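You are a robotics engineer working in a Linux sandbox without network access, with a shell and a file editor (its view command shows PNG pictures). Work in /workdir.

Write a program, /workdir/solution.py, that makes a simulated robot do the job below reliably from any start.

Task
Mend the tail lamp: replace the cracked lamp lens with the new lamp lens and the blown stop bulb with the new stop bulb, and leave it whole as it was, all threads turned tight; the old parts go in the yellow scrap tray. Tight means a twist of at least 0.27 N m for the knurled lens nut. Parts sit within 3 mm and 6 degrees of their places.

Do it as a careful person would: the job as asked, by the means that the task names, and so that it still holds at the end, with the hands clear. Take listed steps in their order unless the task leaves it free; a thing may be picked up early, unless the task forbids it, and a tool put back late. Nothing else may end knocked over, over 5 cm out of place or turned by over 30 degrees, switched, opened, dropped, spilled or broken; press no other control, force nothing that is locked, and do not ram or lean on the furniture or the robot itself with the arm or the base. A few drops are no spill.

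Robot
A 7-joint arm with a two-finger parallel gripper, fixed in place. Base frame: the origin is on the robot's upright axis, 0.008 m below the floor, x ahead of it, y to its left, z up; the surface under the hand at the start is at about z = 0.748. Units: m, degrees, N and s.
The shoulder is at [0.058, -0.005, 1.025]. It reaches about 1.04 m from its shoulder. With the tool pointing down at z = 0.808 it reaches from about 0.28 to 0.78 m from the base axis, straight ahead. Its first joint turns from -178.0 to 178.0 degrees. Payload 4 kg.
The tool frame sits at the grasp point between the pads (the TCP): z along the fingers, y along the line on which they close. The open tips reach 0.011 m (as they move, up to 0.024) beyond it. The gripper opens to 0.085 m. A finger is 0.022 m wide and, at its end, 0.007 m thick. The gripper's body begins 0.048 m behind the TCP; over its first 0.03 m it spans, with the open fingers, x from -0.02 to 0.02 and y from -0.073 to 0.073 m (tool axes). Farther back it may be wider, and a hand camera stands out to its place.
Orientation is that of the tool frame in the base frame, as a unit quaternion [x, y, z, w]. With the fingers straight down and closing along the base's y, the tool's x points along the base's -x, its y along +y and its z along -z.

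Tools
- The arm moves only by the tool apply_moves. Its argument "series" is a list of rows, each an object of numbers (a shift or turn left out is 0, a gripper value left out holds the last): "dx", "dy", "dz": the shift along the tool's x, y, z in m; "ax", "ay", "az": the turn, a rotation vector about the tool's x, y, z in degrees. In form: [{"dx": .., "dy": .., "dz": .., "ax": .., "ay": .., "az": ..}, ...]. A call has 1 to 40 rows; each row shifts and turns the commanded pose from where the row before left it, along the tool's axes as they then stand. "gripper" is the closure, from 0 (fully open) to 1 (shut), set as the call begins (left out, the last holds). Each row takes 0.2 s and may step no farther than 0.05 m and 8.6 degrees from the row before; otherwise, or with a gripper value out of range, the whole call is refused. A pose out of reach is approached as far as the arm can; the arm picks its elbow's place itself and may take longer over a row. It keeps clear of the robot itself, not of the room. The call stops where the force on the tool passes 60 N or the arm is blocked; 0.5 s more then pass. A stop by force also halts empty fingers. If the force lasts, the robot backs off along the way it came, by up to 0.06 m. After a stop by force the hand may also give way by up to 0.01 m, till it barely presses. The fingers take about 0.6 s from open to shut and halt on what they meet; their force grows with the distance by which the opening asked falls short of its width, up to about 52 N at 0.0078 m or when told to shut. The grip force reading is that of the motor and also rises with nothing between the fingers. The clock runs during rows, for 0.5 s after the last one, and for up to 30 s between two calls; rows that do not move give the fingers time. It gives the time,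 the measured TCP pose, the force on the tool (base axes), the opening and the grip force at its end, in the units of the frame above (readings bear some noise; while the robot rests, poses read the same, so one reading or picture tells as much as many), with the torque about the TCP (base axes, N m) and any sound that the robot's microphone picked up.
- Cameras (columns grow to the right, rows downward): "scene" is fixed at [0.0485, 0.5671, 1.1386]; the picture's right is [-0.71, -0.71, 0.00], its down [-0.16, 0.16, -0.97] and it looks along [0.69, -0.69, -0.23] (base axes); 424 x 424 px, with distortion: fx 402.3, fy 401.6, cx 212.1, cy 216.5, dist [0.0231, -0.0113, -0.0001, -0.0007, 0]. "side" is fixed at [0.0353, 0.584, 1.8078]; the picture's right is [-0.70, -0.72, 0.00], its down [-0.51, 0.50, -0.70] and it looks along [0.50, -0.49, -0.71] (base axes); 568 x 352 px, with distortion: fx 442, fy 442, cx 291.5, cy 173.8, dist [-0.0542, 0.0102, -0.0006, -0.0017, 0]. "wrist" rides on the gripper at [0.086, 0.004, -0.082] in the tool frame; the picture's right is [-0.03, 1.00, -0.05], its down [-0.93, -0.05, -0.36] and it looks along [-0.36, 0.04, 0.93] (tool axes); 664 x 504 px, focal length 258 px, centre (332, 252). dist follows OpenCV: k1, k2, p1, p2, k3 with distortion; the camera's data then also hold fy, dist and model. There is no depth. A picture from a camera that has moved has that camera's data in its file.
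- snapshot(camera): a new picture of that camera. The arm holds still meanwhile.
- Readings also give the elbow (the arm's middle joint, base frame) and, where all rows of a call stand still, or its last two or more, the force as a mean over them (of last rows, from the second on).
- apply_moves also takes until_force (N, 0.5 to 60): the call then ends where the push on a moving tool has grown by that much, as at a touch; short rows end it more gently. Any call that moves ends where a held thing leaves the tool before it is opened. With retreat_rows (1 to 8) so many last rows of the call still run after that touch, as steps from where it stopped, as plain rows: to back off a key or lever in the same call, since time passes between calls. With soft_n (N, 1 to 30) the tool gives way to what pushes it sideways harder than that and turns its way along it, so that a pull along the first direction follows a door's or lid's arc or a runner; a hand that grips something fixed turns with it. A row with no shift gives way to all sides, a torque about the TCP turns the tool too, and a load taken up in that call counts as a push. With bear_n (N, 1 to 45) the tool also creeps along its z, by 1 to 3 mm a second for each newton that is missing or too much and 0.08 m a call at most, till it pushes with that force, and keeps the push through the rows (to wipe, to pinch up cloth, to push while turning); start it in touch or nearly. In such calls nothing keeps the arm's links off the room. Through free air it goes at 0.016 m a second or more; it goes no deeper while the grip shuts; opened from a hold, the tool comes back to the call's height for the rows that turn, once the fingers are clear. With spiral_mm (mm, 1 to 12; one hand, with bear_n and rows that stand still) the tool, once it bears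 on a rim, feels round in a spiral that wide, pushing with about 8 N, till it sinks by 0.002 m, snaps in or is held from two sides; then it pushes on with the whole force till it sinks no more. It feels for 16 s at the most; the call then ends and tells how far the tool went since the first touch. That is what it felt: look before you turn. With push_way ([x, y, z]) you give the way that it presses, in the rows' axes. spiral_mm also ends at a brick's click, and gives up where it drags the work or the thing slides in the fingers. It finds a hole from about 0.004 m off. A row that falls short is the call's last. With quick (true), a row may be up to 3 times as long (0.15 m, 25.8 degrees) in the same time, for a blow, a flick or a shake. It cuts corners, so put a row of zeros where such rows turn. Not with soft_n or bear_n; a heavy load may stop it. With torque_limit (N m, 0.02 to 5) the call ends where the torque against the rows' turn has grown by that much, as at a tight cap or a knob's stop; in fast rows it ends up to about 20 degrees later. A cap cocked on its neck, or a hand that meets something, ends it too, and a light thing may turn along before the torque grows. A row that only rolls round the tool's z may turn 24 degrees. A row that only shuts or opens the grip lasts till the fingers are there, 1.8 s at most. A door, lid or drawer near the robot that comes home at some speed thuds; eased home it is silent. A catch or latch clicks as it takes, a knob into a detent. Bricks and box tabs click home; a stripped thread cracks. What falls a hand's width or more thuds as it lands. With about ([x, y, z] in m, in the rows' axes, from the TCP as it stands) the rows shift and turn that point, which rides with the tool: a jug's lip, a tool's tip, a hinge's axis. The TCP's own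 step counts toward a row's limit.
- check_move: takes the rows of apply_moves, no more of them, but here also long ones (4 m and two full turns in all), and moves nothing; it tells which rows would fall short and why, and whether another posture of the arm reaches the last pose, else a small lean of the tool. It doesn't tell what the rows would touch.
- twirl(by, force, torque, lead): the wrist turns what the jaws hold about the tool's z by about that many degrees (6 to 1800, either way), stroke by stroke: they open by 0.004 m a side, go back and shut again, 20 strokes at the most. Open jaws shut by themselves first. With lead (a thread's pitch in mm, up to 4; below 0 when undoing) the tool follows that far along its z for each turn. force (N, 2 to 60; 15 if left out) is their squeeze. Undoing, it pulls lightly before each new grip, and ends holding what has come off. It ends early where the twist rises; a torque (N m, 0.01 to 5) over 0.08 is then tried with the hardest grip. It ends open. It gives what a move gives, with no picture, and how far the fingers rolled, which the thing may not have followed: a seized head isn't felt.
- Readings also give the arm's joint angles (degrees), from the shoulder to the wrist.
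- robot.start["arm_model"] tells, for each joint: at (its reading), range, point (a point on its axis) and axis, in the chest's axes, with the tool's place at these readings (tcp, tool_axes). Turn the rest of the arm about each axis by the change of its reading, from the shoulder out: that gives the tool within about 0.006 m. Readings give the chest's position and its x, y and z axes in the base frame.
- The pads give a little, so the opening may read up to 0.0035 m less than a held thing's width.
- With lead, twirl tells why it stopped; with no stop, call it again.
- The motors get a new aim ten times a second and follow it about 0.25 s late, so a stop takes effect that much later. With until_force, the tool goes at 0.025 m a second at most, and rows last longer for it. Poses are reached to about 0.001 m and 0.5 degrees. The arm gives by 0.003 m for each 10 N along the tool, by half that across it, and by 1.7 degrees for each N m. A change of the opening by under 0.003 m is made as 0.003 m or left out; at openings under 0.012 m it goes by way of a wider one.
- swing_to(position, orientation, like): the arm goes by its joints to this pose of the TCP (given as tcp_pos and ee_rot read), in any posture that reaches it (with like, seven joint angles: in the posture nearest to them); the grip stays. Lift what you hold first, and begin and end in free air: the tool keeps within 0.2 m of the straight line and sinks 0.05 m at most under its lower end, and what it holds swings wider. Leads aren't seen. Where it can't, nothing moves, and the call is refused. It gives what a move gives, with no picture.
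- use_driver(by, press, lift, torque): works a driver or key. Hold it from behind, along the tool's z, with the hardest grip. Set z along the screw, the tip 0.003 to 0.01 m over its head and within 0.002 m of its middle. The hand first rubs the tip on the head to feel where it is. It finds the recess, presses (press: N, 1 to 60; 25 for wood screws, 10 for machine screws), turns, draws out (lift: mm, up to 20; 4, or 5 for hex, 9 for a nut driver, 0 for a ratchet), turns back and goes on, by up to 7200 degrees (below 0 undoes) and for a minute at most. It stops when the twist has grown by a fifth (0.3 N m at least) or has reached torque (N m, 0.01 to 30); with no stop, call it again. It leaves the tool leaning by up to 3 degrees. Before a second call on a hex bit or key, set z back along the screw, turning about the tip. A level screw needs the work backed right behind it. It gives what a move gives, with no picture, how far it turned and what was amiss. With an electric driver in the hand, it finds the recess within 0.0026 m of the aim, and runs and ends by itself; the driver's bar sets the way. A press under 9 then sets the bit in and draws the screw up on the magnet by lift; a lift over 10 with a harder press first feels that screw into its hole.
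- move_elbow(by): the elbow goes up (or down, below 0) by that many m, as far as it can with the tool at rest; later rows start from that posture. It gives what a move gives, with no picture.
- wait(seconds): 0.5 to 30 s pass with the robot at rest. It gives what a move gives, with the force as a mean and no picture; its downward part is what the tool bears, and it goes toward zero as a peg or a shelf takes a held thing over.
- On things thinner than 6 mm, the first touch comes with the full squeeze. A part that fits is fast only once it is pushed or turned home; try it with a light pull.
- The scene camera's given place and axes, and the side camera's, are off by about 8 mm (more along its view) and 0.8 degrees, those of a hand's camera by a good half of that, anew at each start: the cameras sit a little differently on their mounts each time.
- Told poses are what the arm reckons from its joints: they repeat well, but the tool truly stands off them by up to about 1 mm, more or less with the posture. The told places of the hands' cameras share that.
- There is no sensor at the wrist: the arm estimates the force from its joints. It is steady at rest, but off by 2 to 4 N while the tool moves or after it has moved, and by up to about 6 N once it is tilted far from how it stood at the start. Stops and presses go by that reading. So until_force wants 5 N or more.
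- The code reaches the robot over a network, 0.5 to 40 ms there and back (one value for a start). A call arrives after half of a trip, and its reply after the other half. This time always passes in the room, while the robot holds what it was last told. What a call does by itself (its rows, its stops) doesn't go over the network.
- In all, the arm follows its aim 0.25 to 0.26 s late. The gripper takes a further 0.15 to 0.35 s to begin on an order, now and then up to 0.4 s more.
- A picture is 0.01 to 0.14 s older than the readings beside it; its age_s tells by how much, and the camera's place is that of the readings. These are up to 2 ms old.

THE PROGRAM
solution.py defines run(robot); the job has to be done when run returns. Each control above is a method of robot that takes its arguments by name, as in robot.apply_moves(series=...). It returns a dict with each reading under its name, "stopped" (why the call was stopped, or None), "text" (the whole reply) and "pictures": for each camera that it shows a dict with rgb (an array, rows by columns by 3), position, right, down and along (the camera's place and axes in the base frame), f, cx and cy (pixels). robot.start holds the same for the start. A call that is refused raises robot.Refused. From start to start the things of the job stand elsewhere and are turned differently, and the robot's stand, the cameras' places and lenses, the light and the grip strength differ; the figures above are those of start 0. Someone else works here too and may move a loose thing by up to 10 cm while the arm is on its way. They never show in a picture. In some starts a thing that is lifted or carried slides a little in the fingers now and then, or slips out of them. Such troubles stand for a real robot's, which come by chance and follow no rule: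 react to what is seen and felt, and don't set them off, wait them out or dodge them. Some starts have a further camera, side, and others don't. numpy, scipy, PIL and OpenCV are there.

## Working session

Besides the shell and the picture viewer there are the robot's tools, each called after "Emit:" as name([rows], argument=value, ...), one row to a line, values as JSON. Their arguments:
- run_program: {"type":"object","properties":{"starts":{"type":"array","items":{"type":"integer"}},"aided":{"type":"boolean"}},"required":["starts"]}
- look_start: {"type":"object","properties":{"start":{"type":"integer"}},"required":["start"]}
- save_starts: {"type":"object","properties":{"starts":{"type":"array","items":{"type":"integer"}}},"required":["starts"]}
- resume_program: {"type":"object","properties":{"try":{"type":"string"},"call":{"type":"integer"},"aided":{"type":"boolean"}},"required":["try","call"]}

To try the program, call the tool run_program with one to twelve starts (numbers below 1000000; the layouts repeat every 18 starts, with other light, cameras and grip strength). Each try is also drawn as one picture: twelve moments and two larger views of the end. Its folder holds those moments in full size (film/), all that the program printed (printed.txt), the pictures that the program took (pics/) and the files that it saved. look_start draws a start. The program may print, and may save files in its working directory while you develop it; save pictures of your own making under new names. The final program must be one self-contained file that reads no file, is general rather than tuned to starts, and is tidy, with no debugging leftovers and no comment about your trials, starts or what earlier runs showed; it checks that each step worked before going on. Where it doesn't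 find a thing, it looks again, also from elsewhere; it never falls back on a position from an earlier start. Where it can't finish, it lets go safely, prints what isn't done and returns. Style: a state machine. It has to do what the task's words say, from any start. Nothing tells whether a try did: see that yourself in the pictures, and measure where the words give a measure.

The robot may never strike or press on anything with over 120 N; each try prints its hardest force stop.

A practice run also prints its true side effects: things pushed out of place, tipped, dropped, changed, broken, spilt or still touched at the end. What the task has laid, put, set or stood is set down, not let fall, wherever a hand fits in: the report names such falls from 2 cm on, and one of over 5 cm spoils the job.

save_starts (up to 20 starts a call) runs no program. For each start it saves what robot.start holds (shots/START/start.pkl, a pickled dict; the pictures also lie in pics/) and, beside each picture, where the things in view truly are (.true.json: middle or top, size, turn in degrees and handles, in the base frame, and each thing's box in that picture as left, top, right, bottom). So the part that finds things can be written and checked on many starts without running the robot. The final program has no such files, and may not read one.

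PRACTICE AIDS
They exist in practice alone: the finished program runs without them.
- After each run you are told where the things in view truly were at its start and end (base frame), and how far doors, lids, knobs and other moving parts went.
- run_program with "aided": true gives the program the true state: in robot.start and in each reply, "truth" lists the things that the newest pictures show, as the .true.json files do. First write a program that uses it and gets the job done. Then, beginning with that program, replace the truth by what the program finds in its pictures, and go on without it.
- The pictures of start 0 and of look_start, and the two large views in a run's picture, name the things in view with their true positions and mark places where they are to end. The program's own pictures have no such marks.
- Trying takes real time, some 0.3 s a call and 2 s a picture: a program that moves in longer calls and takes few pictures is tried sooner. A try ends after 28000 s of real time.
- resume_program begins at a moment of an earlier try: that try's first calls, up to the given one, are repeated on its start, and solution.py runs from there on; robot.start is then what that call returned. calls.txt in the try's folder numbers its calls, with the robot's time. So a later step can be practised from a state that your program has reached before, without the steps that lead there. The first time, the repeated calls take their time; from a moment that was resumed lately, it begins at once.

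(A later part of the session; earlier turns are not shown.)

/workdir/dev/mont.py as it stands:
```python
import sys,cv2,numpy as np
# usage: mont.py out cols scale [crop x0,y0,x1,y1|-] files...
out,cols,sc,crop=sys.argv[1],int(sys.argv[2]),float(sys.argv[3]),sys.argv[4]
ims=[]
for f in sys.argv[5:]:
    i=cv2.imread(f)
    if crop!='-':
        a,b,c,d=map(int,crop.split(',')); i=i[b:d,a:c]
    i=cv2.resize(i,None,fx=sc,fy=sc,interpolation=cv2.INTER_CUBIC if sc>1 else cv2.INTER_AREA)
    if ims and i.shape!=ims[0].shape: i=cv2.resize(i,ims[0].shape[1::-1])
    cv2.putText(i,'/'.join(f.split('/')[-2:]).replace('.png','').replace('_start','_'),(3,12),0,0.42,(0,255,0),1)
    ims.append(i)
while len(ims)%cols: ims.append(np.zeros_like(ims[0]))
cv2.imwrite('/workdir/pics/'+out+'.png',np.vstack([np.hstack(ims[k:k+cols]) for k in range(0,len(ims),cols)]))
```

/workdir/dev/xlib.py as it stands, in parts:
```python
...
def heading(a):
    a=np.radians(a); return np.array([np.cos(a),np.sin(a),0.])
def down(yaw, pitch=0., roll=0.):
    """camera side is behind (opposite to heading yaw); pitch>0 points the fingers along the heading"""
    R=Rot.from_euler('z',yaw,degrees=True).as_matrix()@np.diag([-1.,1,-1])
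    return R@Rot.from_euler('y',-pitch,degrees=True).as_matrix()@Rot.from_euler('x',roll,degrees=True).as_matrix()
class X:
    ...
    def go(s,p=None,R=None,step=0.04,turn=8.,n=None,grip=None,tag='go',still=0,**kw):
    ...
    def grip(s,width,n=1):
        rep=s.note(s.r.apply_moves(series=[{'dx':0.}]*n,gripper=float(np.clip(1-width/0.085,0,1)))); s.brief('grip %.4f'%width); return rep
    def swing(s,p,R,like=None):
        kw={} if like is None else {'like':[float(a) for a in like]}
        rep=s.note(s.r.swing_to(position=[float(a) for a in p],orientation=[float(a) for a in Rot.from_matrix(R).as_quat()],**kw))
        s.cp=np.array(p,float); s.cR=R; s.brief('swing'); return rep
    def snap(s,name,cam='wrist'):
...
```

View /workdir/pics/a.png

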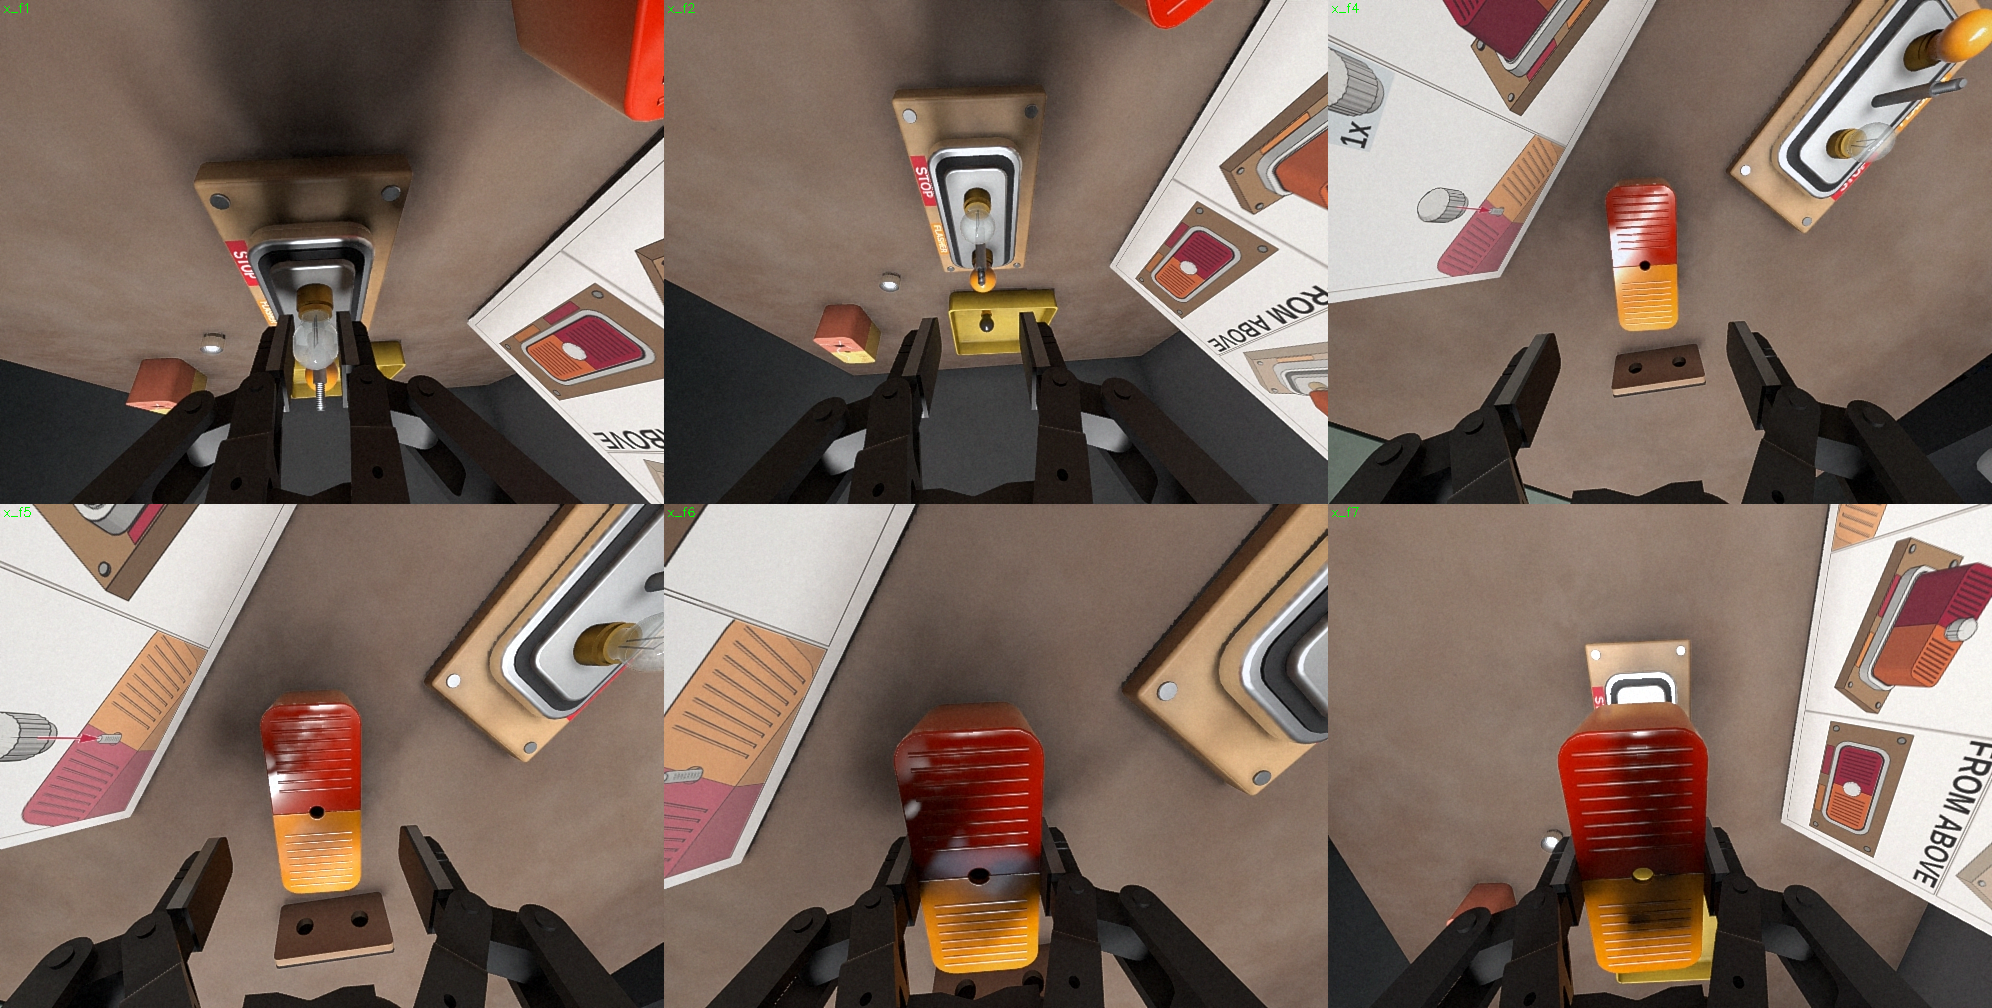

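```bash
cd /workdir; grep -n "346\." runs/008*/calls.txt; cat > dev/e7.py <<'E'
def run(robot):
    x=X(robot)
    T=x.truth
    yaw=14; top=0.831; table=0.748
    f=heading(yaw); l=heading(yaw+90); c=np.array([0.7133,-0.003,0]); s=c+0.034*l
    x.swing(s+0.88*Z,down(yaw-90),like=[0,50,0,50,0,80,104]); x.grip(0.0)
    x.go(s+0.852*Z)
    for k in range(14):
        r=x.go(x.cp-0.001*Z)
        if r['force'][2]>30: break
    x.go(s+0.88*Z); x.snap('g0'); print(T['new stop bulb'])
    n=np.array([0.730,0.198,0])
    x.go(s+0.92*Z,grip=0.08)
    x.swing(n+0.9*Z,down(142,0),like=[16,60,0,30,0,90,-54])
    x.go(n+0.84*Z);  x.go(n+0.794*Z,step=0.01); x.grip(0.047)
    x.go(n+0.93*Z); x.swing(c+0.93*Z,down(yaw-90),like=[0,50,0,50,0,80,104])
    x.go(c+0.86*Z)
    x.go(c+0.82*Z,step=0.002,until_force=6); x.snap('g1'); print(T['new lamp lens'])
    for k in range(6):
        r=x.go(x.cp-0.001*Z)
    x.go(x.cp+0.006*Z)
    x.grip(0.07); x.go(c+0.90*Z); x.snap('g2'); print(T['new lamp lens'])
    n=np.array([0.626,-0.150,0])
    x.go(n+0.90*Z,grip=0.045); x.go(n+0.80*Z); x.snap('g3'); x.go(n+(table+0.026)*Z,step=0.01); x.snap('g4'); x.grip(0.018); x.snap('g5')
    x.go(n+0.90*Z); x.go(c+0.90*Z); x.snap('g6'); print(T['knurled lens nut'])
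    x.go(c+0.88*Z); x.snap('g7'); print(T['knurled lens nut'])
E
cat dev/xlib.py dev/e7.py > solution.py
```

```text
142:142 346.4 s apply_moves
143:143 346.4 s snapshot
```

Emit:
resume_program(try="008_start0", call=143, aided=true)

```text
start 0: the program ran to its end; ended at 409 s after 51 calls; force stops 0; side effects: lamp nut is still touched; picture: runs/009_start0/film.png
truly, at the start (base frame, m): new lamp lens middle [0.73, 0.198, 0.773], turned 142.0 degrees; new stop bulb middle [0.535, -0.002, 0.759], turned -139.0 degrees; knurled lens nut middle [0.713, -0.003, 0.84], turned -76.0 degrees; cracked lamp lens middle [0.713, -0.003, 0.806], turned -76.0 degrees; yellow scrap tray top [0.796, -0.263, 0.753], turned -80.0 degrees; bulb holder block middle [0.62, 0.277, 0.772], turned -122.0 degrees
truly, at the end (base frame, m): new lamp lens middle [0.713, -0.003, 0.806], turned -76.0 degrees; amber flasher bulb middle [0.722, -0.036, 0.806], turned -76.0 degrees; knurled lens nut middle [0.714, -0.003, 0.863], turned 89.0 degrees; cracked lamp lens middle [0.56, -0.299, 0.773], turned -80.0 degrees; blown stop bulb middle [0.765, -0.22, 0.772], turned -61.0 degrees; yellow scrap tray top [0.796, -0.263, 0.753], turned -80.0 degrees; leaflet middle [0.941, 0.146, 0.88], turned -76.0 degrees; yellow scrap tray middle [0.796, -0.263, 0.764], turned -80.0 degrees; bulb holder block middle [0.62, 0.277, 0.772], turned -122.0 degrees
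0028, 0.8323] err [0.5 0.  5.9] [-0.07 -0.09  0.16] F [-2.2, 1.2, 8.6] T [-0.43, 0.23, 0.28] w 0.0512 20.4 q [1.1, 58.1, 4.0, 51.5, -3.7, 70.5, 106.4] []
go t 395.7 p [0.7131, -0.0029, 0.8323] err [-0.1 -0.1 -0.1] [-0.07 -0.09 -0.  ] F [0.6, 1.5, 2.1] T [-0.04, 0.1, 0.1] w 0.0512 19.8 q [1.1, 57.9, 3.9, 51.8, -3.7, 70.3, 106.3] []
grip 0.0700 t 396.8 p [0.713, -0.003, 0.8322] err [-0.2 -0.2 -0.2] [-0.07 -0.09 -0.  ] F [0.7, 0.2, 0.6] T [-0.13, 0.16, 0.1] w 0.0704 0.0 q [1.1, 57.9, 3.9, 51.8, -3.7, 70.3, 106.3] ['mean force: [0.62, 0.6, 0.87]']
go t 398.5 p [0.7131, -0.0028, 0.8985] err [-0.2  0.2 -1.5] [-0.07 -0.09 -0.  ] F [-0.9, 0.5, 1.6] T [-0.13, -0.17, 0.19] w 0.0704 0.1 q [0.8, 54.8, 3.6, 46.0, -3.1, 79.2, 105.8] []
{'name': 'new lamp lens', 'centre': [0.713, -0.003, 0.806], 'size': [0.125, 0.051, 0.05], 'yaw': -76.0, 'tilt': 0, 'foot_top_z': [0.781, 0.831]}
go t 400.0 p [0.626, -0.1496, 0.8997] err [ 0.   0.4 -0.3] [ 0.11 -0.23  0.16] F [-0.5, 0.3, 1.1] T [-0.12, -0.05, 0.08] w 0.0451 0.0 q [-13.3, 44.1, 3.7, 67.9, -3.2, 67.9, 121.2] []
go t 401.1 p [0.6262, -0.1501, 0.7993] err [ 0.2 -0.1 -0.7] [-0.07 -0.09 -0.  ] F [-0.2, 0.4, 1.8] T [-0.09, -0.02, 0.1] w 0.0456 0.1 q [-13.7, 51.1, 2.7, 73.8, -2.7, 55.1, 120.9] []
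go t 403.0 p [0.627, -0.1505, 0.7748] err [ 1.  -0.5  0.8] [-0.07 -0.09 -0.  ] F [-0.4, 0.2, 0.6] T [-0.11, 0.03, 0.04] w 0.0456 0.1 q [-13.8, 53.3, 2.4, 74.4, -2.6, 52.4, 120.9] []
grip 0.0180 t 405.1 p [0.6266, -0.1502, 0.7746] err [ 0.6 -0.2  0.6] [-0.07 -0.09 -0.  ] F [-1.3, 0.5, -0.3] T [-0.16, -0.2, 0.04] w 0.0227 25.6 q [-13.8, 53.2, 2.4, 74.6, -2.6, 52.2, 120.9] ['mean force: [-1.24, 0.43, -0.07]']
go t 406.4 p [0.6258, -0.1499, 0.9006] err [-0.2  0.1  0.6] [-0.07 -0.09 -0.  ] F [-1.3, 0.3, -0.6] T [-0.08, -0.27, 0.2] w 0.0227 25.0 q [-13.4, 44.1, 3.4, 67.6, -2.7, 68.3, 120.8] []
go t 407.9 p [0.7132, -0.0033, 0.9001] err [-0.1 -0.3  0.1] [-0.16 -0.02  0.  ] F [-0.5, 0.4, 0.0] T [-0.2, -0.12, 0.11] w 0.0227 25.2 q [0.6, 54.8, 2.8, 45.8, -2.3, 79.4, 105.4] []
{'name': 'knurled lens nut', 'centre': [0.713, -0.003, 0.883], 'size': [0.024, 0.024, 0.018], 'yaw': 89.0, 'tilt': 0, 'foot_top_z': [0.874, 0.893]}
go t 408.8 p [0.7136, -0.0032, 0.8796] err [ 0.3 -0.2 -0.4] [-0.07 -0.09 -0.  ] F [-1.0, -0.3, 0.3] T [-0.11, -0.21, 0.05] w 0.0227 25.0 q [0.4, 55.6, 2.5, 47.8, -2.3, 76.5, 105.6] []
{'name': 'knurled lens nut', 'centre': [0.714, -0.003, 0.863], 'size': [0.024, 0.024, 0.018], 'yaw': 89.0, 'tilt': 0, 'foot_top_z': [0.854, 0.872]}
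```

```bash
cd /workdir/runs/009*; sed -e 's/ q \[[^]]*\]//' -e 's/ T \[[^]]*\]//' -e 's/\] \[[^]]*\] F/] F/' printed.txt | head -40; python3 ../../dev/mont.py a 3 2 170,170,500,430 x_g0.png x_g2.png x_g3.png x_g4.png x_g5.png x_g7.png; tail -1 calls.txt
```

```text
swing t 348.1 p [0.7049, 0.0303, 0.8799] err [-0.2  0.3 -0.1] F [-1.2, 0.0, 0.5] w 0.04 0.1 []
grip 0.0000 t 349.2 p [0.7049, 0.0304, 0.8799] err [-0.2  0.4 -0.1] F [-1.2, -0.1, 0.6] w 0.0 38.6 ['mean force: [-1.25, -0.08, 0.57]']
go t 349.9 p [0.7051, 0.0304, 0.8523] err [0.  0.4 0.3] F [0.2, 1.1, 0.7] w 0.0 38.7 []
go t 350.6 p [0.7049, 0.0302, 0.8503] err [-0.2  0.2 -0.7] F [0.0, -0.1, 0.1] w 0.0 38.5 []
go t 351.3 p [0.7049, 0.0304, 0.85] err [-0.2  0.4  0. ] F [-0.3, 0.3, 1.7] w 0.0 42.0 []
go t 352.0 p [0.7049, 0.0304, 0.85] err [-0.2  0.4  1. ] F [-0.5, 0.3, 2.4] w 0.0 41.6 []
go t 352.7 p [0.705, 0.0305, 0.8499] err [-0.1  0.5  1.9] F [-0.8, 0.3, 4.0] w 0.0 42.0 []
go t 353.4 p [0.7052, 0.0305, 0.8498] err [0.1 0.5 2.8] F [-1.3, 0.2, 5.3] w 0.0 41.7 []
go t 354.2 p [0.7051, 0.0303, 0.8498] err [0.  0.3 3.8] F [-1.9, 0.2, 6.6] w 0.0 41.2 []
go t 354.9 p [0.7053, 0.0302, 0.8498] err [0.2 0.2 4.8] F [-2.3, 0.3, 7.9] w 0.0 42.0 []
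go t 355.6 p [0.7056, 0.0303, 0.8497] err [0.5 0.3 5.7] F [-2.8, 0.2, 9.1] w 0.0 41.4 []
go t 356.3 p [0.7058, 0.0302, 0.8494] err [0.7 0.2 6.4] F [-2.4, -0.4, 10.2] w 0.0 41.8 []
go t 357.0 p [0.706, 0.0303, 0.8493] err [0.9 0.3 7.3] F [-3.3, 0.1, 12.1] w 0.0 41.2 []
go t 357.7 p [0.7058, 0.0302, 0.8493] err [0.7 0.2 8.3] F [-2.7, 0.1, 13.3] w 0.0 41.8 []
go t 358.4 p [0.7062, 0.0302, 0.8492] err [1.1 0.2 9.2] F [-2.7, 0.0, 15.0] w 0.0 41.9 []
go t 359.1 p [0.7067, 0.0303, 0.8493] err [ 1.6  0.3 10.3] F [-2.7, 0.0, 16.4] w 0.0 41.8 []
go t 359.8 p [0.707, 0.0305, 0.8492] err [ 1.9  0.5 11.2] F [-3.2, -0.1, 17.2] w 0.0 41.7 []
go t 360.8 p [0.7047, 0.0302, 0.88] err [-0.4  0.2  0. ] F [-0.3, 1.5, -0.4] w 0.0 38.7 []
{'name': 'new stop bulb', 'centre': [0.705, 0.03, 0.807], 'size': [0.024, 0.024, 0.038], 'yaw': 89.0, 'tilt': 0, 'foot_top_z': [0.788, 0.826]}
go t 362.2 p [0.7053, 0.03, 0.9194] err [ 0.2  0.  -0.6] F [-0.6, 0.9, -0.2] w 0.0803 0.0 []
swing t 370.6 p [0.7299, 0.1987, 0.8993] err [-0.1  0.7 -0.7] F [-0.9, 0.4, -0.2] w 0.0803 0.0 []
go t 371.5 p [0.7302, 0.1991, 0.8401] err [0.2 1.1 0.1] F [-0.7, 1.0, 1.2] w 0.0803 0.3 []
go t 373.8 p [0.73, 0.1981, 0.7939] err [ 0.   0.1 -0.1] F [0.3, 0.0, 0.5] w 0.0803 0.0 []
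grip 0.0470 t 375.4 p [0.73, 0.198, 0.7941] err [0.  0.  0.1] F [-0.6, 0.1, 0.6] w 0.0512 19.9 ['mean force: [-0.15, 0.15, 0.63]']
go t 376.8 p [0.7305, 0.1981, 0.931] err [0.5 0.1 1. ] F [-0.7, 0.0, -1.0] w 0.0512 20.7 []
swing t 385.5 p [0.7132, -0.003, 0.9301] err [-0.1  0.   0.1] F [-0.2, 0.2, -1.1] w 0.0512 20.9 []
go t 386.5 p [0.7134, -0.0028, 0.8603] err [0.1 0.2 0.3] F [-0.2, 0.3, -0.7] w 0.0512 19.8 []
go t 390.7 p [0.7132, -0.0028, 0.8324] err [-0.1  0.2 12.4] F [-0.9, 0.9, 2.0] w 0.0512 20.1 ['stopped in row 18: the force on the tool changed by as much as was ask']
{'name': 'new lamp lens', 'centre': [0.714, -0.003, 0.806], 'size': [0.125, 0.051, 0.05], 'yaw': -76.0, 'tilt': 0, 'foot_top_z': [0.781, 0.831]}
go t 391.4 p [0.7133, -0.0028, 0.8325] err [0.1 0.  1.1] F [-0.3, 1.0, 2.8] w 0.0512 20.1 []
go t 392.1 p [0.7133, -0.0028, 0.8324] err [0.1 0.  2. ] F [-1.1, 1.2, 4.1] w 0.0512 20.0 []
go t 392.9 p [0.7135, -0.0028, 0.8324] err [0.3 0.  3. ] F [-0.9, 0.9, 5.4] w 0.0512 20.2 []
go t 393.6 p [0.7137, -0.0028, 0.8324] err [0.5 0.  4. ] F [-3.3, 0.8, 8.5] w 0.0512 20.6 []
go t 394.3 p [0.7137, -0.0028, 0.8324] err [0.5 0.  5. ] F [-2.9, 1.2, 9.2] w 0.0512 20.0 []
go t 395.0 p [0.7137, -0.0028, 0.8323] err [0.5 0.  5.9] F [-2.2, 1.2, 8.6] w 0.0512 20.4 []
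go t 395.7 p [0.7131, -0.0029, 0.8323] err [-0.1 -0.1 -0.1] F [0.6, 1.5, 2.1] w 0.0512 19.8 []
grip 0.0700 t 396.8 p [0.713, -0.003, 0.8322] err [-0.2 -0.2 -0.2] F [0.7, 0.2, 0.6] w 0.0704 0.0 ['mean force: [0.62, 0.6, 0.87]']
go t 398.5 p [0.7131, -0.0028, 0.8985] err [-0.2  0.2 -1.5] F [-0.9, 0.5, 1.6] w 0.0704 0.1 []
{'name': 'new lamp lens', 'centre': [0.713, -0.003, 0.806], 'size': [0.125, 0.051, 0.05], 'yaw': -76.0, 'tilt': 0, 'foot_top_z': [0.781, 0.831]}
go t 400.0 p [0.626, -0.1496, 0.8997] err [ 0.   0.4 -0.3] F [-0.5, 0.3, 1.1] w 0.0451 0.0 []
194 408.8 s snapshot
```

View /workdir/pics/a.png

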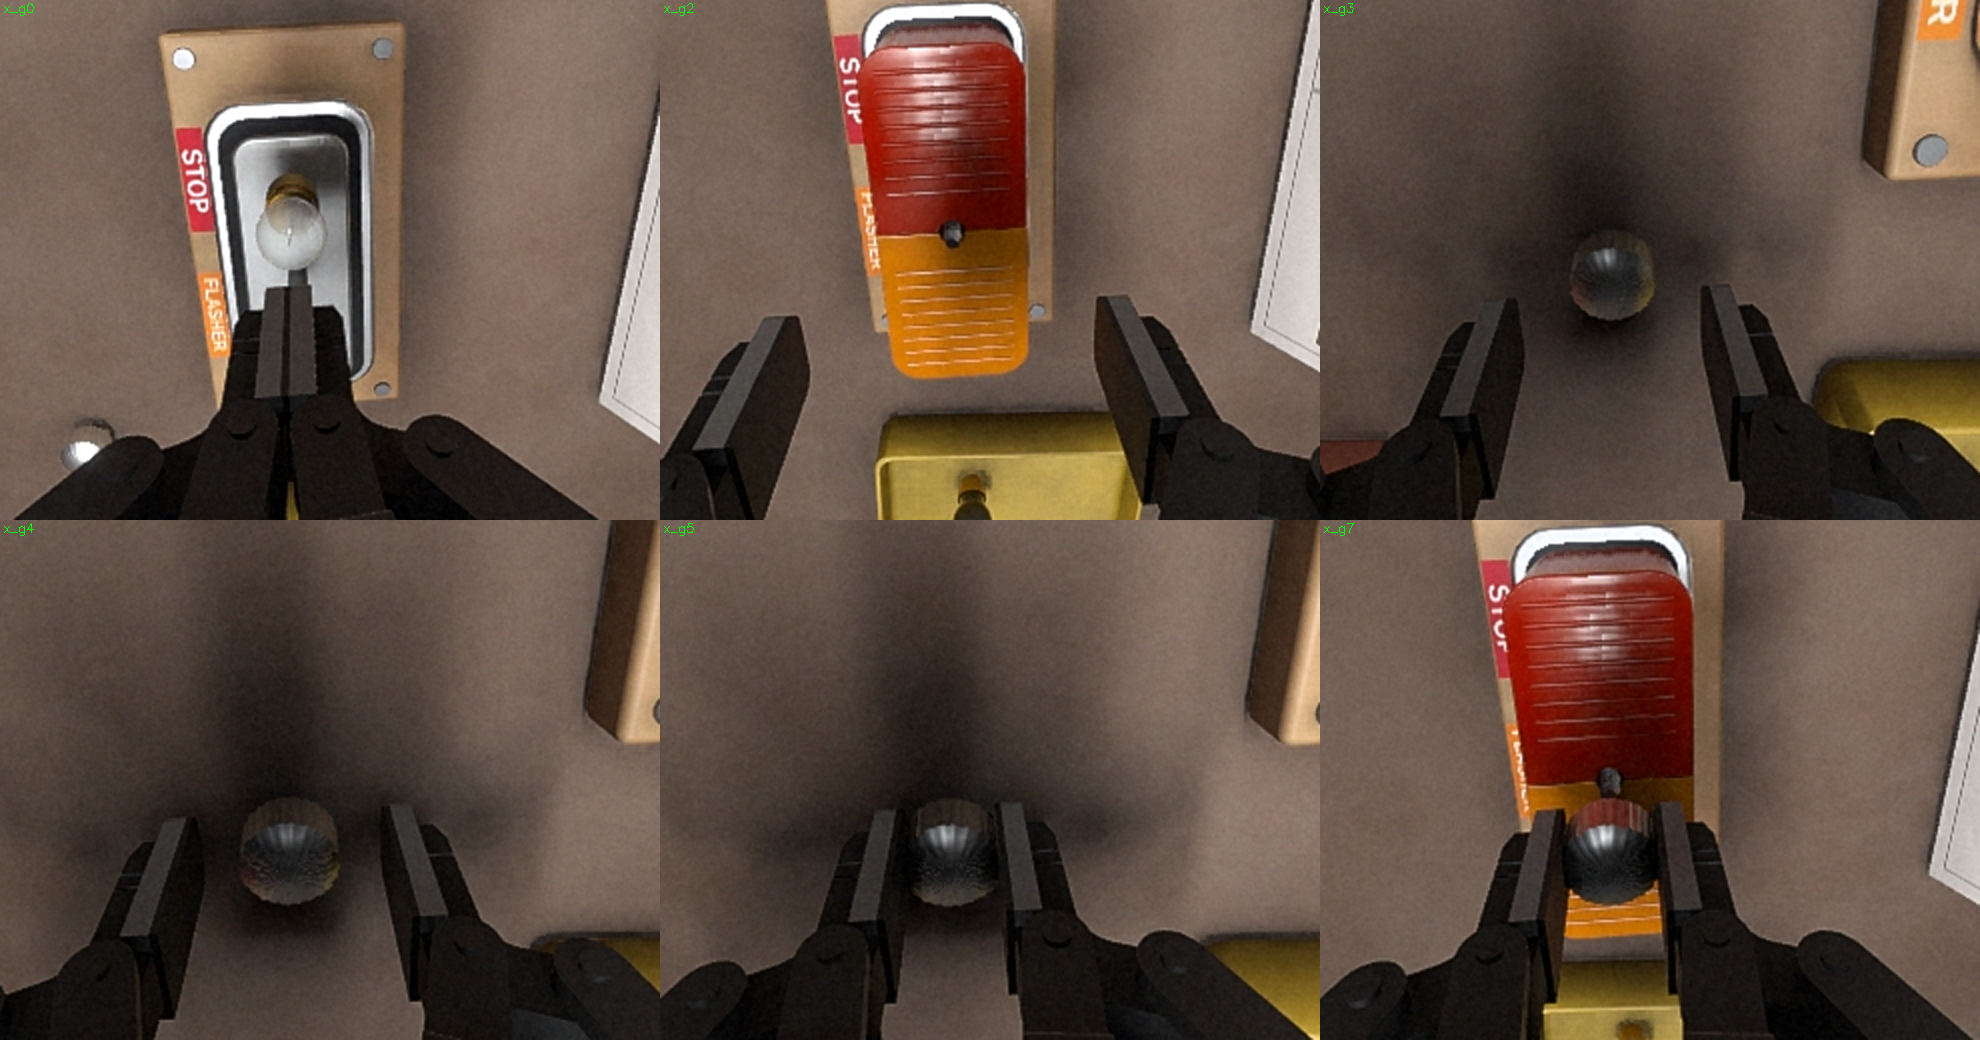

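```bash
cd /workdir; grep -n " 359\.\| 360\." runs/009*/calls.txt; cat > dev/e8.py <<'E'
def run(robot):
    x=X(robot)
    T=x.truth
    yaw=14; top=0.831; table=0.748
    f=heading(yaw); l=heading(yaw+90); c=np.array([0.7133,-0.003,0]); s=c+0.034*l
    x.swing(s+0.88*Z,down(yaw-90),like=[0,50,0,50,0,80,104]); x.grip(0.04)
    x.go(s+0.824*Z,step=0.01); x.snap('h0'); x.grip(0.018)
    for k in range(3): x.go(x.cp+0.001*Z,still=2)
    x.snap('h1'); print(T['new stop bulb'])
    for k in range(20):
        r=x.go(x.cp-0.0015*Z,still=2)
        if r['force'][2]>34 or 'heard' in r['text']: break
    x.snap('h2'); print(T['new stop bulb'])
    x.go(np.r_[x.cp[:2],x.p[2]],step=0.005)
    for k in range(5): x.go(x.cp+0.001*Z,still=2)
    x.snap('h3'); print(T['new stop bulb'])
E
cat dev/xlib.py dev/e8.py > solution.py
```

```text
159:159 359.1 s apply_moves
160:160 359.8 s apply_moves
161:161 360.8 s apply_moves
162:162 360.8 s snapshot
```

Emit:
resume_program(try="008_start0", call=143, aided=true)

```text
start 0: the program ran to its end; ended at 384 s after 37 calls; force stops 0; side effects: lamp bulb new is still touched; picture: runs/010_start0/film.png
truly, at the start (base frame, m): new lamp lens middle [0.73, 0.198, 0.773], turned 142.0 degrees; new stop bulb middle [0.535, -0.002, 0.759], turned -139.0 degrees; knurled lens nut middle [0.713, -0.003, 0.84], turned -76.0 degrees; cracked lamp lens middle [0.713, -0.003, 0.806], turned -76.0 degrees; yellow scrap tray top [0.796, -0.263, 0.753], turned -80.0 degrees; bulb holder block middle [0.62, 0.277, 0.772], turned -122.0 degrees
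truly, at the end (base frame, m): new lamp lens middle [0.73, 0.198, 0.773], turned 142.0 degrees; new stop bulb middle [0.705, 0.03, 0.812], turned 89.0 degrees; amber flasher bulb middle [0.722, -0.036, 0.806], turned -76.0 degrees; knurled lens nut middle [0.626, -0.15, 0.758], turned 89.0 degrees; cracked lamp lens middle [0.56, -0.299, 0.773], turned -80.0 degrees; blown stop bulb middle [0.765, -0.22, 0.772], turned -61.0 degrees; yellow scrap tray top [0.796, -0.263, 0.753], turned -80.0 degrees; leaflet middle [0.941, 0.146, 0.88], turned -76.0 degrees; bulb holder block middle [0.62, 0.277, 0.772], turned -122.0 degrees; yellow scrap tray middle [0.796, -0.263, 0.764], turned -80.0 degrees
0.12, 0.12] w 0.0221 19.4 q [1.2, 58.1, -3.3, 55.3, 3.1, 66.5, 99.8] ['mean force: [-7.34, -0.71, 17.69]']
go t 373.9 p [0.7055, 0.0298, 0.8135] err [ 0.4 -0.2 12. ] [-0.05 -0.25 -0.03] F [-6.7, -0.5, 18.5] T [-0.13, 0.19, 0.13] w 0.0221 19.3 q [1.2, 58.2, -3.3, 55.3, 3.1, 66.4, 99.8] ['mean force: [-6.68, -0.5, 18.43]']
go t 375.0 p [0.7055, 0.0298, 0.8119] err [ 0.4 -0.2 11.9] [-0.05 -0.25 -0.03] F [-7.2, 0.9, 18.6] T [-0.35, 0.18, 0.15] w 0.0221 18.9 q [1.2, 58.3, -3.3, 55.4, 3.1, 66.2, 99.8] ['mean force: [-7.44, 0.82, 18.51]']
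go t 376.1 p [0.7053, 0.0298, 0.8106] err [ 0.2 -0.2 12.1] [-0.05 -0.25 -0.03] F [-6.4, -0.2, 18.5] T [-0.3, 0.03, 0.16] w 0.0221 18.7 q [1.2, 58.4, -3.3, 55.4, 3.2, 66.1, 99.8] ['mean force: [-6.46, -0.12, 18.34]']
go t 377.2 p [0.7054, 0.0298, 0.8106] err [ 0.3 -0.2 13.6] [-0.05 -0.25 -0.03] F [-7.3, -0.2, 21.1] T [-0.29, 0.08, 0.14] w 0.0221 19.0 q [1.2, 58.4, -3.4, 55.4, 3.2, 66.1, 99.8] ['mean force: [-7.3, -0.2, 20.94]']
{'name': 'new stop bulb', 'centre': [0.705, 0.03, 0.807], 'size': [0.024, 0.024, 0.038], 'yaw': 89.0, 'tilt': 0, 'foot_top_z': [0.788, 0.826]}
go t 378.3 p [0.7052, 0.0299, 0.8107] err [ 0.1 -0.1  0.1] [ 0.02 -0.16 -0.03] F [-0.5, 1.2, 2.2] T [-0.33, -0.19, 0.12] w 0.0221 18.3 q [1.2, 58.4, -3.4, 55.3, 3.2, 66.3, 99.7] []
go t 379.4 p [0.7051, 0.0299, 0.8108] err [ 0.  -0.1 -0.8] [ 0.02 -0.16 -0.03] F [-0.7, 1.0, 1.6] T [-0.32, -0.18, 0.12] w 0.0221 18.3 q [1.2, 58.4, -3.4, 55.4, 3.2, 66.3, 99.7] ['mean force: [-0.69, 1.06, 1.76]']
go t 380.6 p [0.7051, 0.0299, 0.8126] err [ 0.  -0.1  0. ] [ 0.02 -0.16 -0.03] F [0.6, 0.3, -0.1] T [-0.16, 0.0, 0.07] w 0.0221 18.6 q [1.2, 58.2, -3.5, 55.3, 3.2, 66.5, 99.7] ['mean force: [0.44, 0.55, 0.02]']
go t 381.7 p [0.7051, 0.0299, 0.8133] err [ 0.  -0.1 -0.3] [ 0.02 -0.16 -0.03] F [-0.1, 1.1, -0.1] T [-0.27, -0.1, -0.01] w 0.0221 18.5 q [1.2, 58.2, -3.5, 55.3, 3.2, 66.6, 99.7] ['mean force: [-0.19, 1.0, -0.08]']
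go t 382.8 p [0.7051, 0.0299, 0.8145] err [ 0.  -0.1 -0.1] [ 0.02 -0.16 -0.03] F [0.0, 0.0, 0.7] T [-0.14, -0.08, -0.02] w 0.0221 18.5 q [1.2, 58.1, -3.5, 55.2, 3.2, 66.7, 99.7] ['mean force: [0.07, 0.06, 0.6]']
go t 383.9 p [0.7052, 0.0296, 0.8157] err [ 0.1 -0.4  0.1] [ 0.02 -0.16 -0.03] F [0.1, 0.3, 0.0] T [-0.14, -0.05, -0.01] w 0.0221 18.5 q [1.2, 58.0, -3.5, 55.1, 3.2, 66.8, 99.7] ['mean force: [0.1, 0.33, 0.15]']
{'name': 'new stop bulb', 'centre': [0.705, 0.03, 0.812], 'size': [0.024, 0.024, 0.038], 'yaw': 89.0, 'tilt': 0, 'foot_top_z': [0.793, 0.831]}
```

```bash
cd /workdir/runs/010*; sed -e 's/ q \[[^]]*\]//' -e 's/ T \[[^]]*\]//' -e 's/\] \[[^]]*\] F/] F/' printed.txt | head -40;  tail -1 calls.txt
```

```text
swing t 348.1 p [0.705, 0.0304, 0.8799] err [-0.1  0.4 -0.1] F [-1.2, 0.0, 0.5] w 0.04 0.1 []
grip 0.0400 t 348.8 p [0.7049, 0.0303, 0.8799] err [-0.2  0.3 -0.1] F [-1.3, -0.1, 0.6] w 0.04 0.0 ['mean force: [-1.25, -0.08, 0.57]']
go t 350.5 p [0.7047, 0.0302, 0.8236] err [-0.4  0.2 -0.4] F [0.4, -1.3, 2.0] w 0.04 0.1 []
grip 0.0180 t 351.6 p [0.7047, 0.0302, 0.8235] err [-0.4  0.2 -0.5] F [0.4, -1.1, 2.1] w 0.0224 19.5 ['mean force: [0.44, -1.18, 2.05]']
go t 352.8 p [0.7046, 0.0302, 0.8246] err [-0.5  0.2 -0.4] F [0.3, 0.0, 1.2] w 0.0224 20.2 ['mean force: [0.17, -0.07, 1.19]']
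go t 353.9 p [0.7049, 0.0303, 0.8259] err [-0.2  0.3 -0.1] F [-0.4, -0.3, 1.2] w 0.0224 19.8 ['mean force: [-0.39, -0.21, 1.2]']
go t 355.0 p [0.705, 0.0301, 0.8268] err [-0.1  0.1 -0.2] F [-0.1, 1.5, 0.2] w 0.0224 20.2 ['mean force: [-0.1, 1.44, 0.39]']
{'name': 'new stop bulb', 'centre': [0.705, 0.03, 0.81], 'size': [0.024, 0.024, 0.038], 'yaw': 89.0, 'tilt': 0, 'foot_top_z': [0.791, 0.829]}
go t 356.1 p [0.7051, 0.0302, 0.8254] err [ 0.   0.2 -0.1] F [-0.6, 2.2, -0.1] w 0.0224 19.5 ['mean force: [-0.56, 2.15, -0.02]']
go t 357.2 p [0.7049, 0.0302, 0.8237] err [-0.2  0.2 -0.3] F [-0.4, 1.9, 0.6] w 0.0224 20.1 ['mean force: [-0.4, 1.88, 0.61]']
go t 358.3 p [0.705, 0.0304, 0.8233] err [-0.1  0.4  0.8] F [-1.0, 1.1, 3.6] w 0.0224 20.2 ['mean force: [-0.91, 1.14, 2.91]']
go t 359.4 p [0.705, 0.0305, 0.8233] err [-0.1  0.5  2.3] F [-1.9, 1.1, 6.4] w 0.0224 20.5 ['mean force: [-1.94, 1.11, 6.37]']
go t 360.6 p [0.705, 0.0305, 0.8232] err [-0.1  0.5  3.7] F [-2.6, 1.0, 7.9] w 0.0224 20.2 ['mean force: [-2.6, 1.04, 7.78]']
go t 361.7 p [0.705, 0.0305, 0.8232] err [-0.1  0.5  5.2] F [-3.7, 1.0, 10.7] w 0.0224 19.7 ['mean force: [-3.68, 0.95, 10.41]']
go t 362.8 p [0.705, 0.0305, 0.8232] err [-0.1  0.5  6.7] F [-4.3, 0.9, 12.0] w 0.0224 20.2 ['mean force: [-4.32, 0.89, 11.95]']
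go t 363.9 p [0.7053, 0.0305, 0.8234] err [0.2 0.5 8.4] F [-5.3, 0.8, 14.6] w 0.0224 20.0 ['mean force: [-5.3, 0.83, 14.45]']
go t 365.0 p [0.7054, 0.0305, 0.8233] err [0.3 0.5 9.8] F [-5.8, 0.8, 15.9] w 0.0224 19.7 ['mean force: [-5.88, 0.8, 16.01]']
go t 366.1 p [0.7055, 0.0306, 0.8232] err [ 0.4  0.6 11.2] F [-6.3, 0.8, 17.2] w 0.0224 20.5 ['mean force: [-6.32, 0.79, 17.2]']
go t 367.2 p [0.7057, 0.0303, 0.8219] err [ 0.6  0.3 11.4] F [-5.8, 0.5, 16.8] w 0.0224 20.6 ['mean force: [-5.35, 0.86, 17.37]']
go t 368.3 p [0.7058, 0.0303, 0.82] err [ 0.7  0.3 11. ] F [-4.6, 1.2, 18.1] w 0.0224 20.1 ['mean force: [-4.78, 1.21, 18.36]']
go t 369.4 p [0.7057, 0.03, 0.8194] err [ 0.6  0.  11.9] F [-6.6, -0.4, 18.4] w 0.0224 20.3 ['mean force: [-6.36, -0.33, 17.96]']
go t 370.5 p [0.7057, 0.03, 0.8193] err [ 0.6  0.  13.3] F [-7.0, -0.4, 19.6] w 0.0224 19.7 ['mean force: [-7.03, -0.38, 19.55]']
go t 371.6 p [0.7054, 0.0302, 0.8158] err [ 0.3  0.2 11.3] F [-7.3, -0.7, 17.0] w 0.0224 19.8 ['mean force: [-7.31, -0.52, 18.41]']
go t 372.8 p [0.7054, 0.03, 0.8148] err [ 0.3  0.  11.8] F [-7.2, -0.7, 17.6] w 0.0221 19.4 ['mean force: [-7.34, -0.71, 17.69]']
go t 373.9 p [0.7055, 0.0298, 0.8135] err [ 0.4 -0.2 12. ] F [-6.7, -0.5, 18.5] w 0.0221 19.3 ['mean force: [-6.68, -0.5, 18.43]']
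go t 375.0 p [0.7055, 0.0298, 0.8119] err [ 0.4 -0.2 11.9] F [-7.2, 0.9, 18.6] w 0.0221 18.9 ['mean force: [-7.44, 0.82, 18.51]']
go t 376.1 p [0.7053, 0.0298, 0.8106] err [ 0.2 -0.2 12.1] F [-6.4, -0.2, 18.5] w 0.0221 18.7 ['mean force: [-6.46, -0.12, 18.34]']
go t 377.2 p [0.7054, 0.0298, 0.8106] err [ 0.3 -0.2 13.6] F [-7.3, -0.2, 21.1] w 0.0221 19.0 ['mean force: [-7.3, -0.2, 20.94]']
{'name': 'new stop bulb', 'centre': [0.705, 0.03, 0.807], 'size': [0.024, 0.024, 0.038], 'yaw': 89.0, 'tilt': 0, 'foot_top_z': [0.788, 0.826]}
go t 378.3 p [0.7052, 0.0299, 0.8107] err [ 0.1 -0.1  0.1] F [-0.5, 1.2, 2.2] w 0.0221 18.3 []
go t 379.4 p [0.7051, 0.0299, 0.8108] err [ 0.  -0.1 -0.8] F [-0.7, 1.0, 1.6] w 0.0221 18.3 ['mean force: [-0.69, 1.06, 1.76]']
go t 380.6 p [0.7051, 0.0299, 0.8126] err [ 0.  -0.1  0. ] F [0.6, 0.3, -0.1] w 0.0221 18.6 ['mean force: [0.44, 0.55, 0.02]']
go t 381.7 p [0.7051, 0.0299, 0.8133] err [ 0.  -0.1 -0.3] F [-0.1, 1.1, -0.1] w 0.0221 18.5 ['mean force: [-0.19, 1.0, -0.08]']
go t 382.8 p [0.7051, 0.0299, 0.8145] err [ 0.  -0.1 -0.1] F [0.0, 0.0, 0.7] w 0.0221 18.5 ['mean force: [0.07, 0.06, 0.6]']
go t 383.9 p [0.7052, 0.0296, 0.8157] err [ 0.1 -0.4  0.1] F [0.1, 0.3, 0.0] w 0.0221 18.5 ['mean force: [0.1, 0.33, 0.15]']
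{'name': 'new stop bulb', 'centre': [0.705, 0.03, 0.812], 'size': [0.024, 0.024, 0.038], 'yaw': 89.0, 'tilt': 0, 'foot_top_z': [0.793, 0.831]}
180 383.9 s snapshot
```

```bash
cd /workdir; cat > dev/e9.py <<'E'
def run(robot):
    x=X(robot)
    T=x.truth
    yaw=14; top=0.831; table=0.748
    f=heading(yaw); l=heading(yaw+90); c=np.array([0.7133,-0.003,0]); s=c+0.034*l
    x.swing(s+0.88*Z,down(yaw-90),like=[0,50,0,50,0,80,104]); x.grip(0.04)
    x.go(s+0.820*Z,step=0.01); x.snap('h0'); x.grip(0.0)
    heard=False
    for k in range(16):
        r=x.go(x.cp-0.002*Z,still=2)
        heard='heard' in r['text']
        if r['force'][2]>40 or heard: break
    x.snap('h2'); print(T['new stop bulb'])
    if not heard:
        x.go(np.r_[x.cp[:2],x.p[2]-0.01],step=0.005)
        for k in range(20):
            r=x.go(R=down(yaw-90-12*(k+1)),turn=4)
            if 'heard' in r['text']: break
        x.snap('h2'); print(T['new stop bulb'])
    x.go(np.r_[x.cp[:2],x.p[2]],step=0.005)
    for k in range(3): x.go(x.cp+0.001*Z,still=2)
    x.snap('h3'); print(T['new stop bulb'])
E
cat dev/xlib.py dev/e9.py > solution.py
```

```text
(no output)
```

Emit:
resume_program(try="008_start0", call=143, aided=true)

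```text
start 0: the program ran to its end; ended at 366 s after 19 calls; force stops 0; side effects: lamp bulb new is still touched; picture: runs/011_start0/film.png
truly, at the start (base frame, m): new lamp lens middle [0.73, 0.198, 0.773], turned 142.0 degrees; new stop bulb middle [0.535, -0.002, 0.759], turned -139.0 degrees; knurled lens nut middle [0.713, -0.003, 0.84], turned -76.0 degrees; cracked lamp lens middle [0.713, -0.003, 0.806], turned -76.0 degrees; yellow scrap tray top [0.796, -0.263, 0.753], turned -80.0 degrees; bulb holder block middle [0.62, 0.277, 0.772], turned -122.0 degrees
truly, at the end (base frame, m): new lamp lens middle [0.73, 0.198, 0.773], turned 142.0 degrees; new stop bulb middle [0.705, 0.03, 0.806], turned 88.0 degrees; amber flasher bulb middle [0.722, -0.036, 0.806], turned -76.0 degrees; knurled lens nut middle [0.626, -0.15, 0.758], turned 89.0 degrees; cracked lamp lens middle [0.56, -0.299, 0.773], turned -80.0 degrees; blown stop bulb middle [0.765, -0.22, 0.772], turned -61.0 degrees; yellow scrap tray top [0.796, -0.263, 0.753], turned -80.0 degrees; leaflet middle [0.941, 0.146, 0.88], turned -76.0 degrees; bulb holder block middle [0.62, 0.277, 0.772], turned -122.0 degrees; yellow scrap tray middle [0.796, -0.263, 0.764], turned -80.0 degrees
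0.0224 51.5 q [1.3, 57.7, -3.3, 55.0, 3.0, 67.3, 99.8] ['mean force: [-2.05, 0.87, 6.19]']
go t 355.9 p [0.7051, 0.0305, 0.8204] err [0.  0.5 6.4] [-0.05 -0.25 -0.03] F [-3.3, 0.7, 9.1] T [-0.25, 0.08, 0.03] w 0.0224 51.7 q [1.3, 57.7, -3.3, 54.9, 3.0, 67.3, 99.8] ['mean force: [-3.34, 0.72, 8.98]']
go t 357.0 p [0.7051, 0.0305, 0.8204] err [0.  0.5 8.4] [-0.05 -0.25 -0.03] F [-4.6, 0.6, 11.8] T [-0.26, 0.12, 0.04] w 0.0224 52.0 q [1.3, 57.7, -3.3, 54.9, 3.0, 67.3, 99.8] ['mean force: [-4.58, 0.61, 11.75]']
go t 358.1 p [0.7051, 0.0305, 0.8204] err [ 0.   0.5 10.4] [-0.05 -0.25 -0.03] F [-5.8, 0.5, 14.4] T [-0.25, 0.14, 0.03] w 0.0224 51.7 q [1.3, 57.7, -3.3, 55.0, 3.1, 67.2, 99.8] ['mean force: [-5.77, 0.51, 14.5]']
go t 359.3 p [0.7051, 0.0305, 0.8203] err [ 0.   0.5 12.3] [-0.05 -0.25 -0.03] F [-7.0, 0.4, 17.3] T [-0.25, 0.18, 0.03] w 0.0224 51.8 q [1.3, 57.7, -3.3, 55.0, 3.1, 67.2, 99.8] ['mean force: [-6.95, 0.43, 17.25]']
go t 360.4 p [0.7051, 0.0305, 0.8203] err [ 0.   0.5 14.3] [-0.05 -0.25 -0.03] F [-8.1, 0.4, 20.1] T [-0.26, 0.21, 0.04] w 0.0224 51.5 q [1.3, 57.7, -3.3, 55.0, 3.1, 67.2, 99.8] ['mean force: [-8.15, 0.35, 20.03]']
go t 361.5 p [0.7049, 0.0305, 0.8194] err [-0.2  0.5 15.4] [-0.05 -0.25 -0.03] F [-10.1, -1.0, 22.6] T [-0.12, 0.2, 0.06] w 0.0224 51.0 q [1.3, 57.7, -3.3, 55.1, 3.1, 67.1, 99.7] ['mean force: [-9.87, -0.5, 22.65]', 'heard: snap']
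{'name': 'new stop bulb', 'centre': [0.705, 0.03, 0.806], 'size': [0.024, 0.024, 0.038], 'yaw': 88.0, 'tilt': 0, 'foot_top_z': [0.787, 0.825]}
go t 362.8 p [0.7049, 0.0305, 0.8194] err [-0.2  0.5  0. ] [ 0.02 -0.16 -0.03] F [-2.5, 0.8, 1.8] T [-0.09, -0.07, 0.05] w 0.0224 51.6 q [1.2, 57.7, -3.4, 55.0, 3.2, 67.2, 99.7] []
go t 363.9 p [0.7049, 0.0305, 0.8194] err [-0.2  0.5 -1. ] [ 0.02 -0.16 -0.03] F [-2.3, 1.3, 1.2] T [-0.09, -0.08, 0.05] w 0.0224 51.4 q [1.2, 57.7, -3.4, 55.0, 3.2, 67.3, 99.7] ['mean force: [-2.32, 1.36, 1.22]']
go t 365.1 p [0.7049, 0.0305, 0.8194] err [-0.2  0.5 -2. ] [ 0.    0.   -0.03] F [-2.1, 1.7, -1.1] T [-0.08, -0.1, 0.05] w 0.0224 52.2 q [1.2, 57.7, -3.4, 55.0, 3.2, 67.3, 99.7] ['mean force: [-2.01, 1.68, -0.96]']
go t 366.2 p [0.7049, 0.0305, 0.8194] err [-0.2  0.5 -3. ] [ 0.    0.   -0.03] F [-1.7, 2.0, -3.3] T [-0.09, -0.11, 0.05] w 0.0224 51.6 q [1.2, 57.7, -3.4, 55.0, 3.2, 67.3, 99.7] ['mean force: [-1.68, 1.93, -3.25]']
{'name': 'new stop bulb', 'centre': [0.705, 0.03, 0.806], 'size': [0.024, 0.024, 0.038], 'yaw': 88.0, 'tilt': 0, 'foot_top_z': [0.787, 0.825]}
```

```bash
cd /workdir/runs/011*; sed -e 's/ q \[[^]]*\]//' -e 's/ T \[[^]]*\]//' -e 's/\] \[[^]]*\] F/] F/' -e "s/'mean force[^']*'//" printed.txt | head -45;  tail -1 calls.txt
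```

```text
swing t 348.1 p [0.705, 0.0304, 0.8799] err [-0.1  0.4 -0.1] F [-1.2, 0.0, 0.5] w 0.04 0.1 []
grip 0.0400 t 348.8 p [0.7049, 0.0303, 0.8799] err [-0.2  0.3 -0.1] F [-1.3, -0.1, 0.6] w 0.04 0.0 []
go t 351.4 p [0.7048, 0.0302, 0.8205] err [-0.3  0.2  0.5] F [0.0, 0.9, 0.5] w 0.04 0.1 []
grip 0.0000 t 352.6 p [0.7048, 0.0302, 0.8206] err [-0.3  0.2  0.6] F [0.1, 0.9, 0.7] w 0.0224 51.3 []
go t 353.7 p [0.705, 0.0302, 0.8205] err [-0.1  0.2  2.5] F [-0.6, 0.9, 3.5] w 0.0224 51.9 []
go t 354.8 p [0.7051, 0.0304, 0.8205] err [0.  0.4 4.5] F [-2.0, 0.9, 6.3] w 0.0224 51.5 []
go t 355.9 p [0.7051, 0.0305, 0.8204] err [0.  0.5 6.4] F [-3.3, 0.7, 9.1] w 0.0224 51.7 []
go t 357.0 p [0.7051, 0.0305, 0.8204] err [0.  0.5 8.4] F [-4.6, 0.6, 11.8] w 0.0224 52.0 []
go t 358.1 p [0.7051, 0.0305, 0.8204] err [ 0.   0.5 10.4] F [-5.8, 0.5, 14.4] w 0.0224 51.7 []
go t 359.3 p [0.7051, 0.0305, 0.8203] err [ 0.   0.5 12.3] F [-7.0, 0.4, 17.3] w 0.0224 51.8 []
go t 360.4 p [0.7051, 0.0305, 0.8203] err [ 0.   0.5 14.3] F [-8.1, 0.4, 20.1] w 0.0224 51.5 []
go t 361.5 p [0.7049, 0.0305, 0.8194] err [-0.2  0.5 15.4] F [-10.1, -1.0, 22.6] w 0.0224 51.0 [, 'heard: snap']
{'name': 'new stop bulb', 'centre': [0.705, 0.03, 0.806], 'size': [0.024, 0.024, 0.038], 'yaw': 88.0, 'tilt': 0, 'foot_top_z': [0.787, 0.825]}
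go t 362.8 p [0.7049, 0.0305, 0.8194] err [-0.2  0.5  0. ] F [-2.5, 0.8, 1.8] w 0.0224 51.6 []
go t 363.9 p [0.7049, 0.0305, 0.8194] err [-0.2  0.5 -1. ] F [-2.3, 1.3, 1.2] w 0.0224 51.4 []
go t 365.1 p [0.7049, 0.0305, 0.8194] err [-0.2  0.5 -2. ] F [-2.1, 1.7, -1.1] w 0.0224 52.2 []
go t 366.2 p [0.7049, 0.0305, 0.8194] err [-0.2  0.5 -3. ] F [-1.7, 2.0, -3.3] w 0.0224 51.6 []
{'name': 'new stop bulb', 'centre': [0.705, 0.03, 0.806], 'size': [0.024, 0.024, 0.038], 'yaw': 88.0, 'tilt': 0, 'foot_top_z': [0.787, 0.825]}
162 366.2 s snapshot
```

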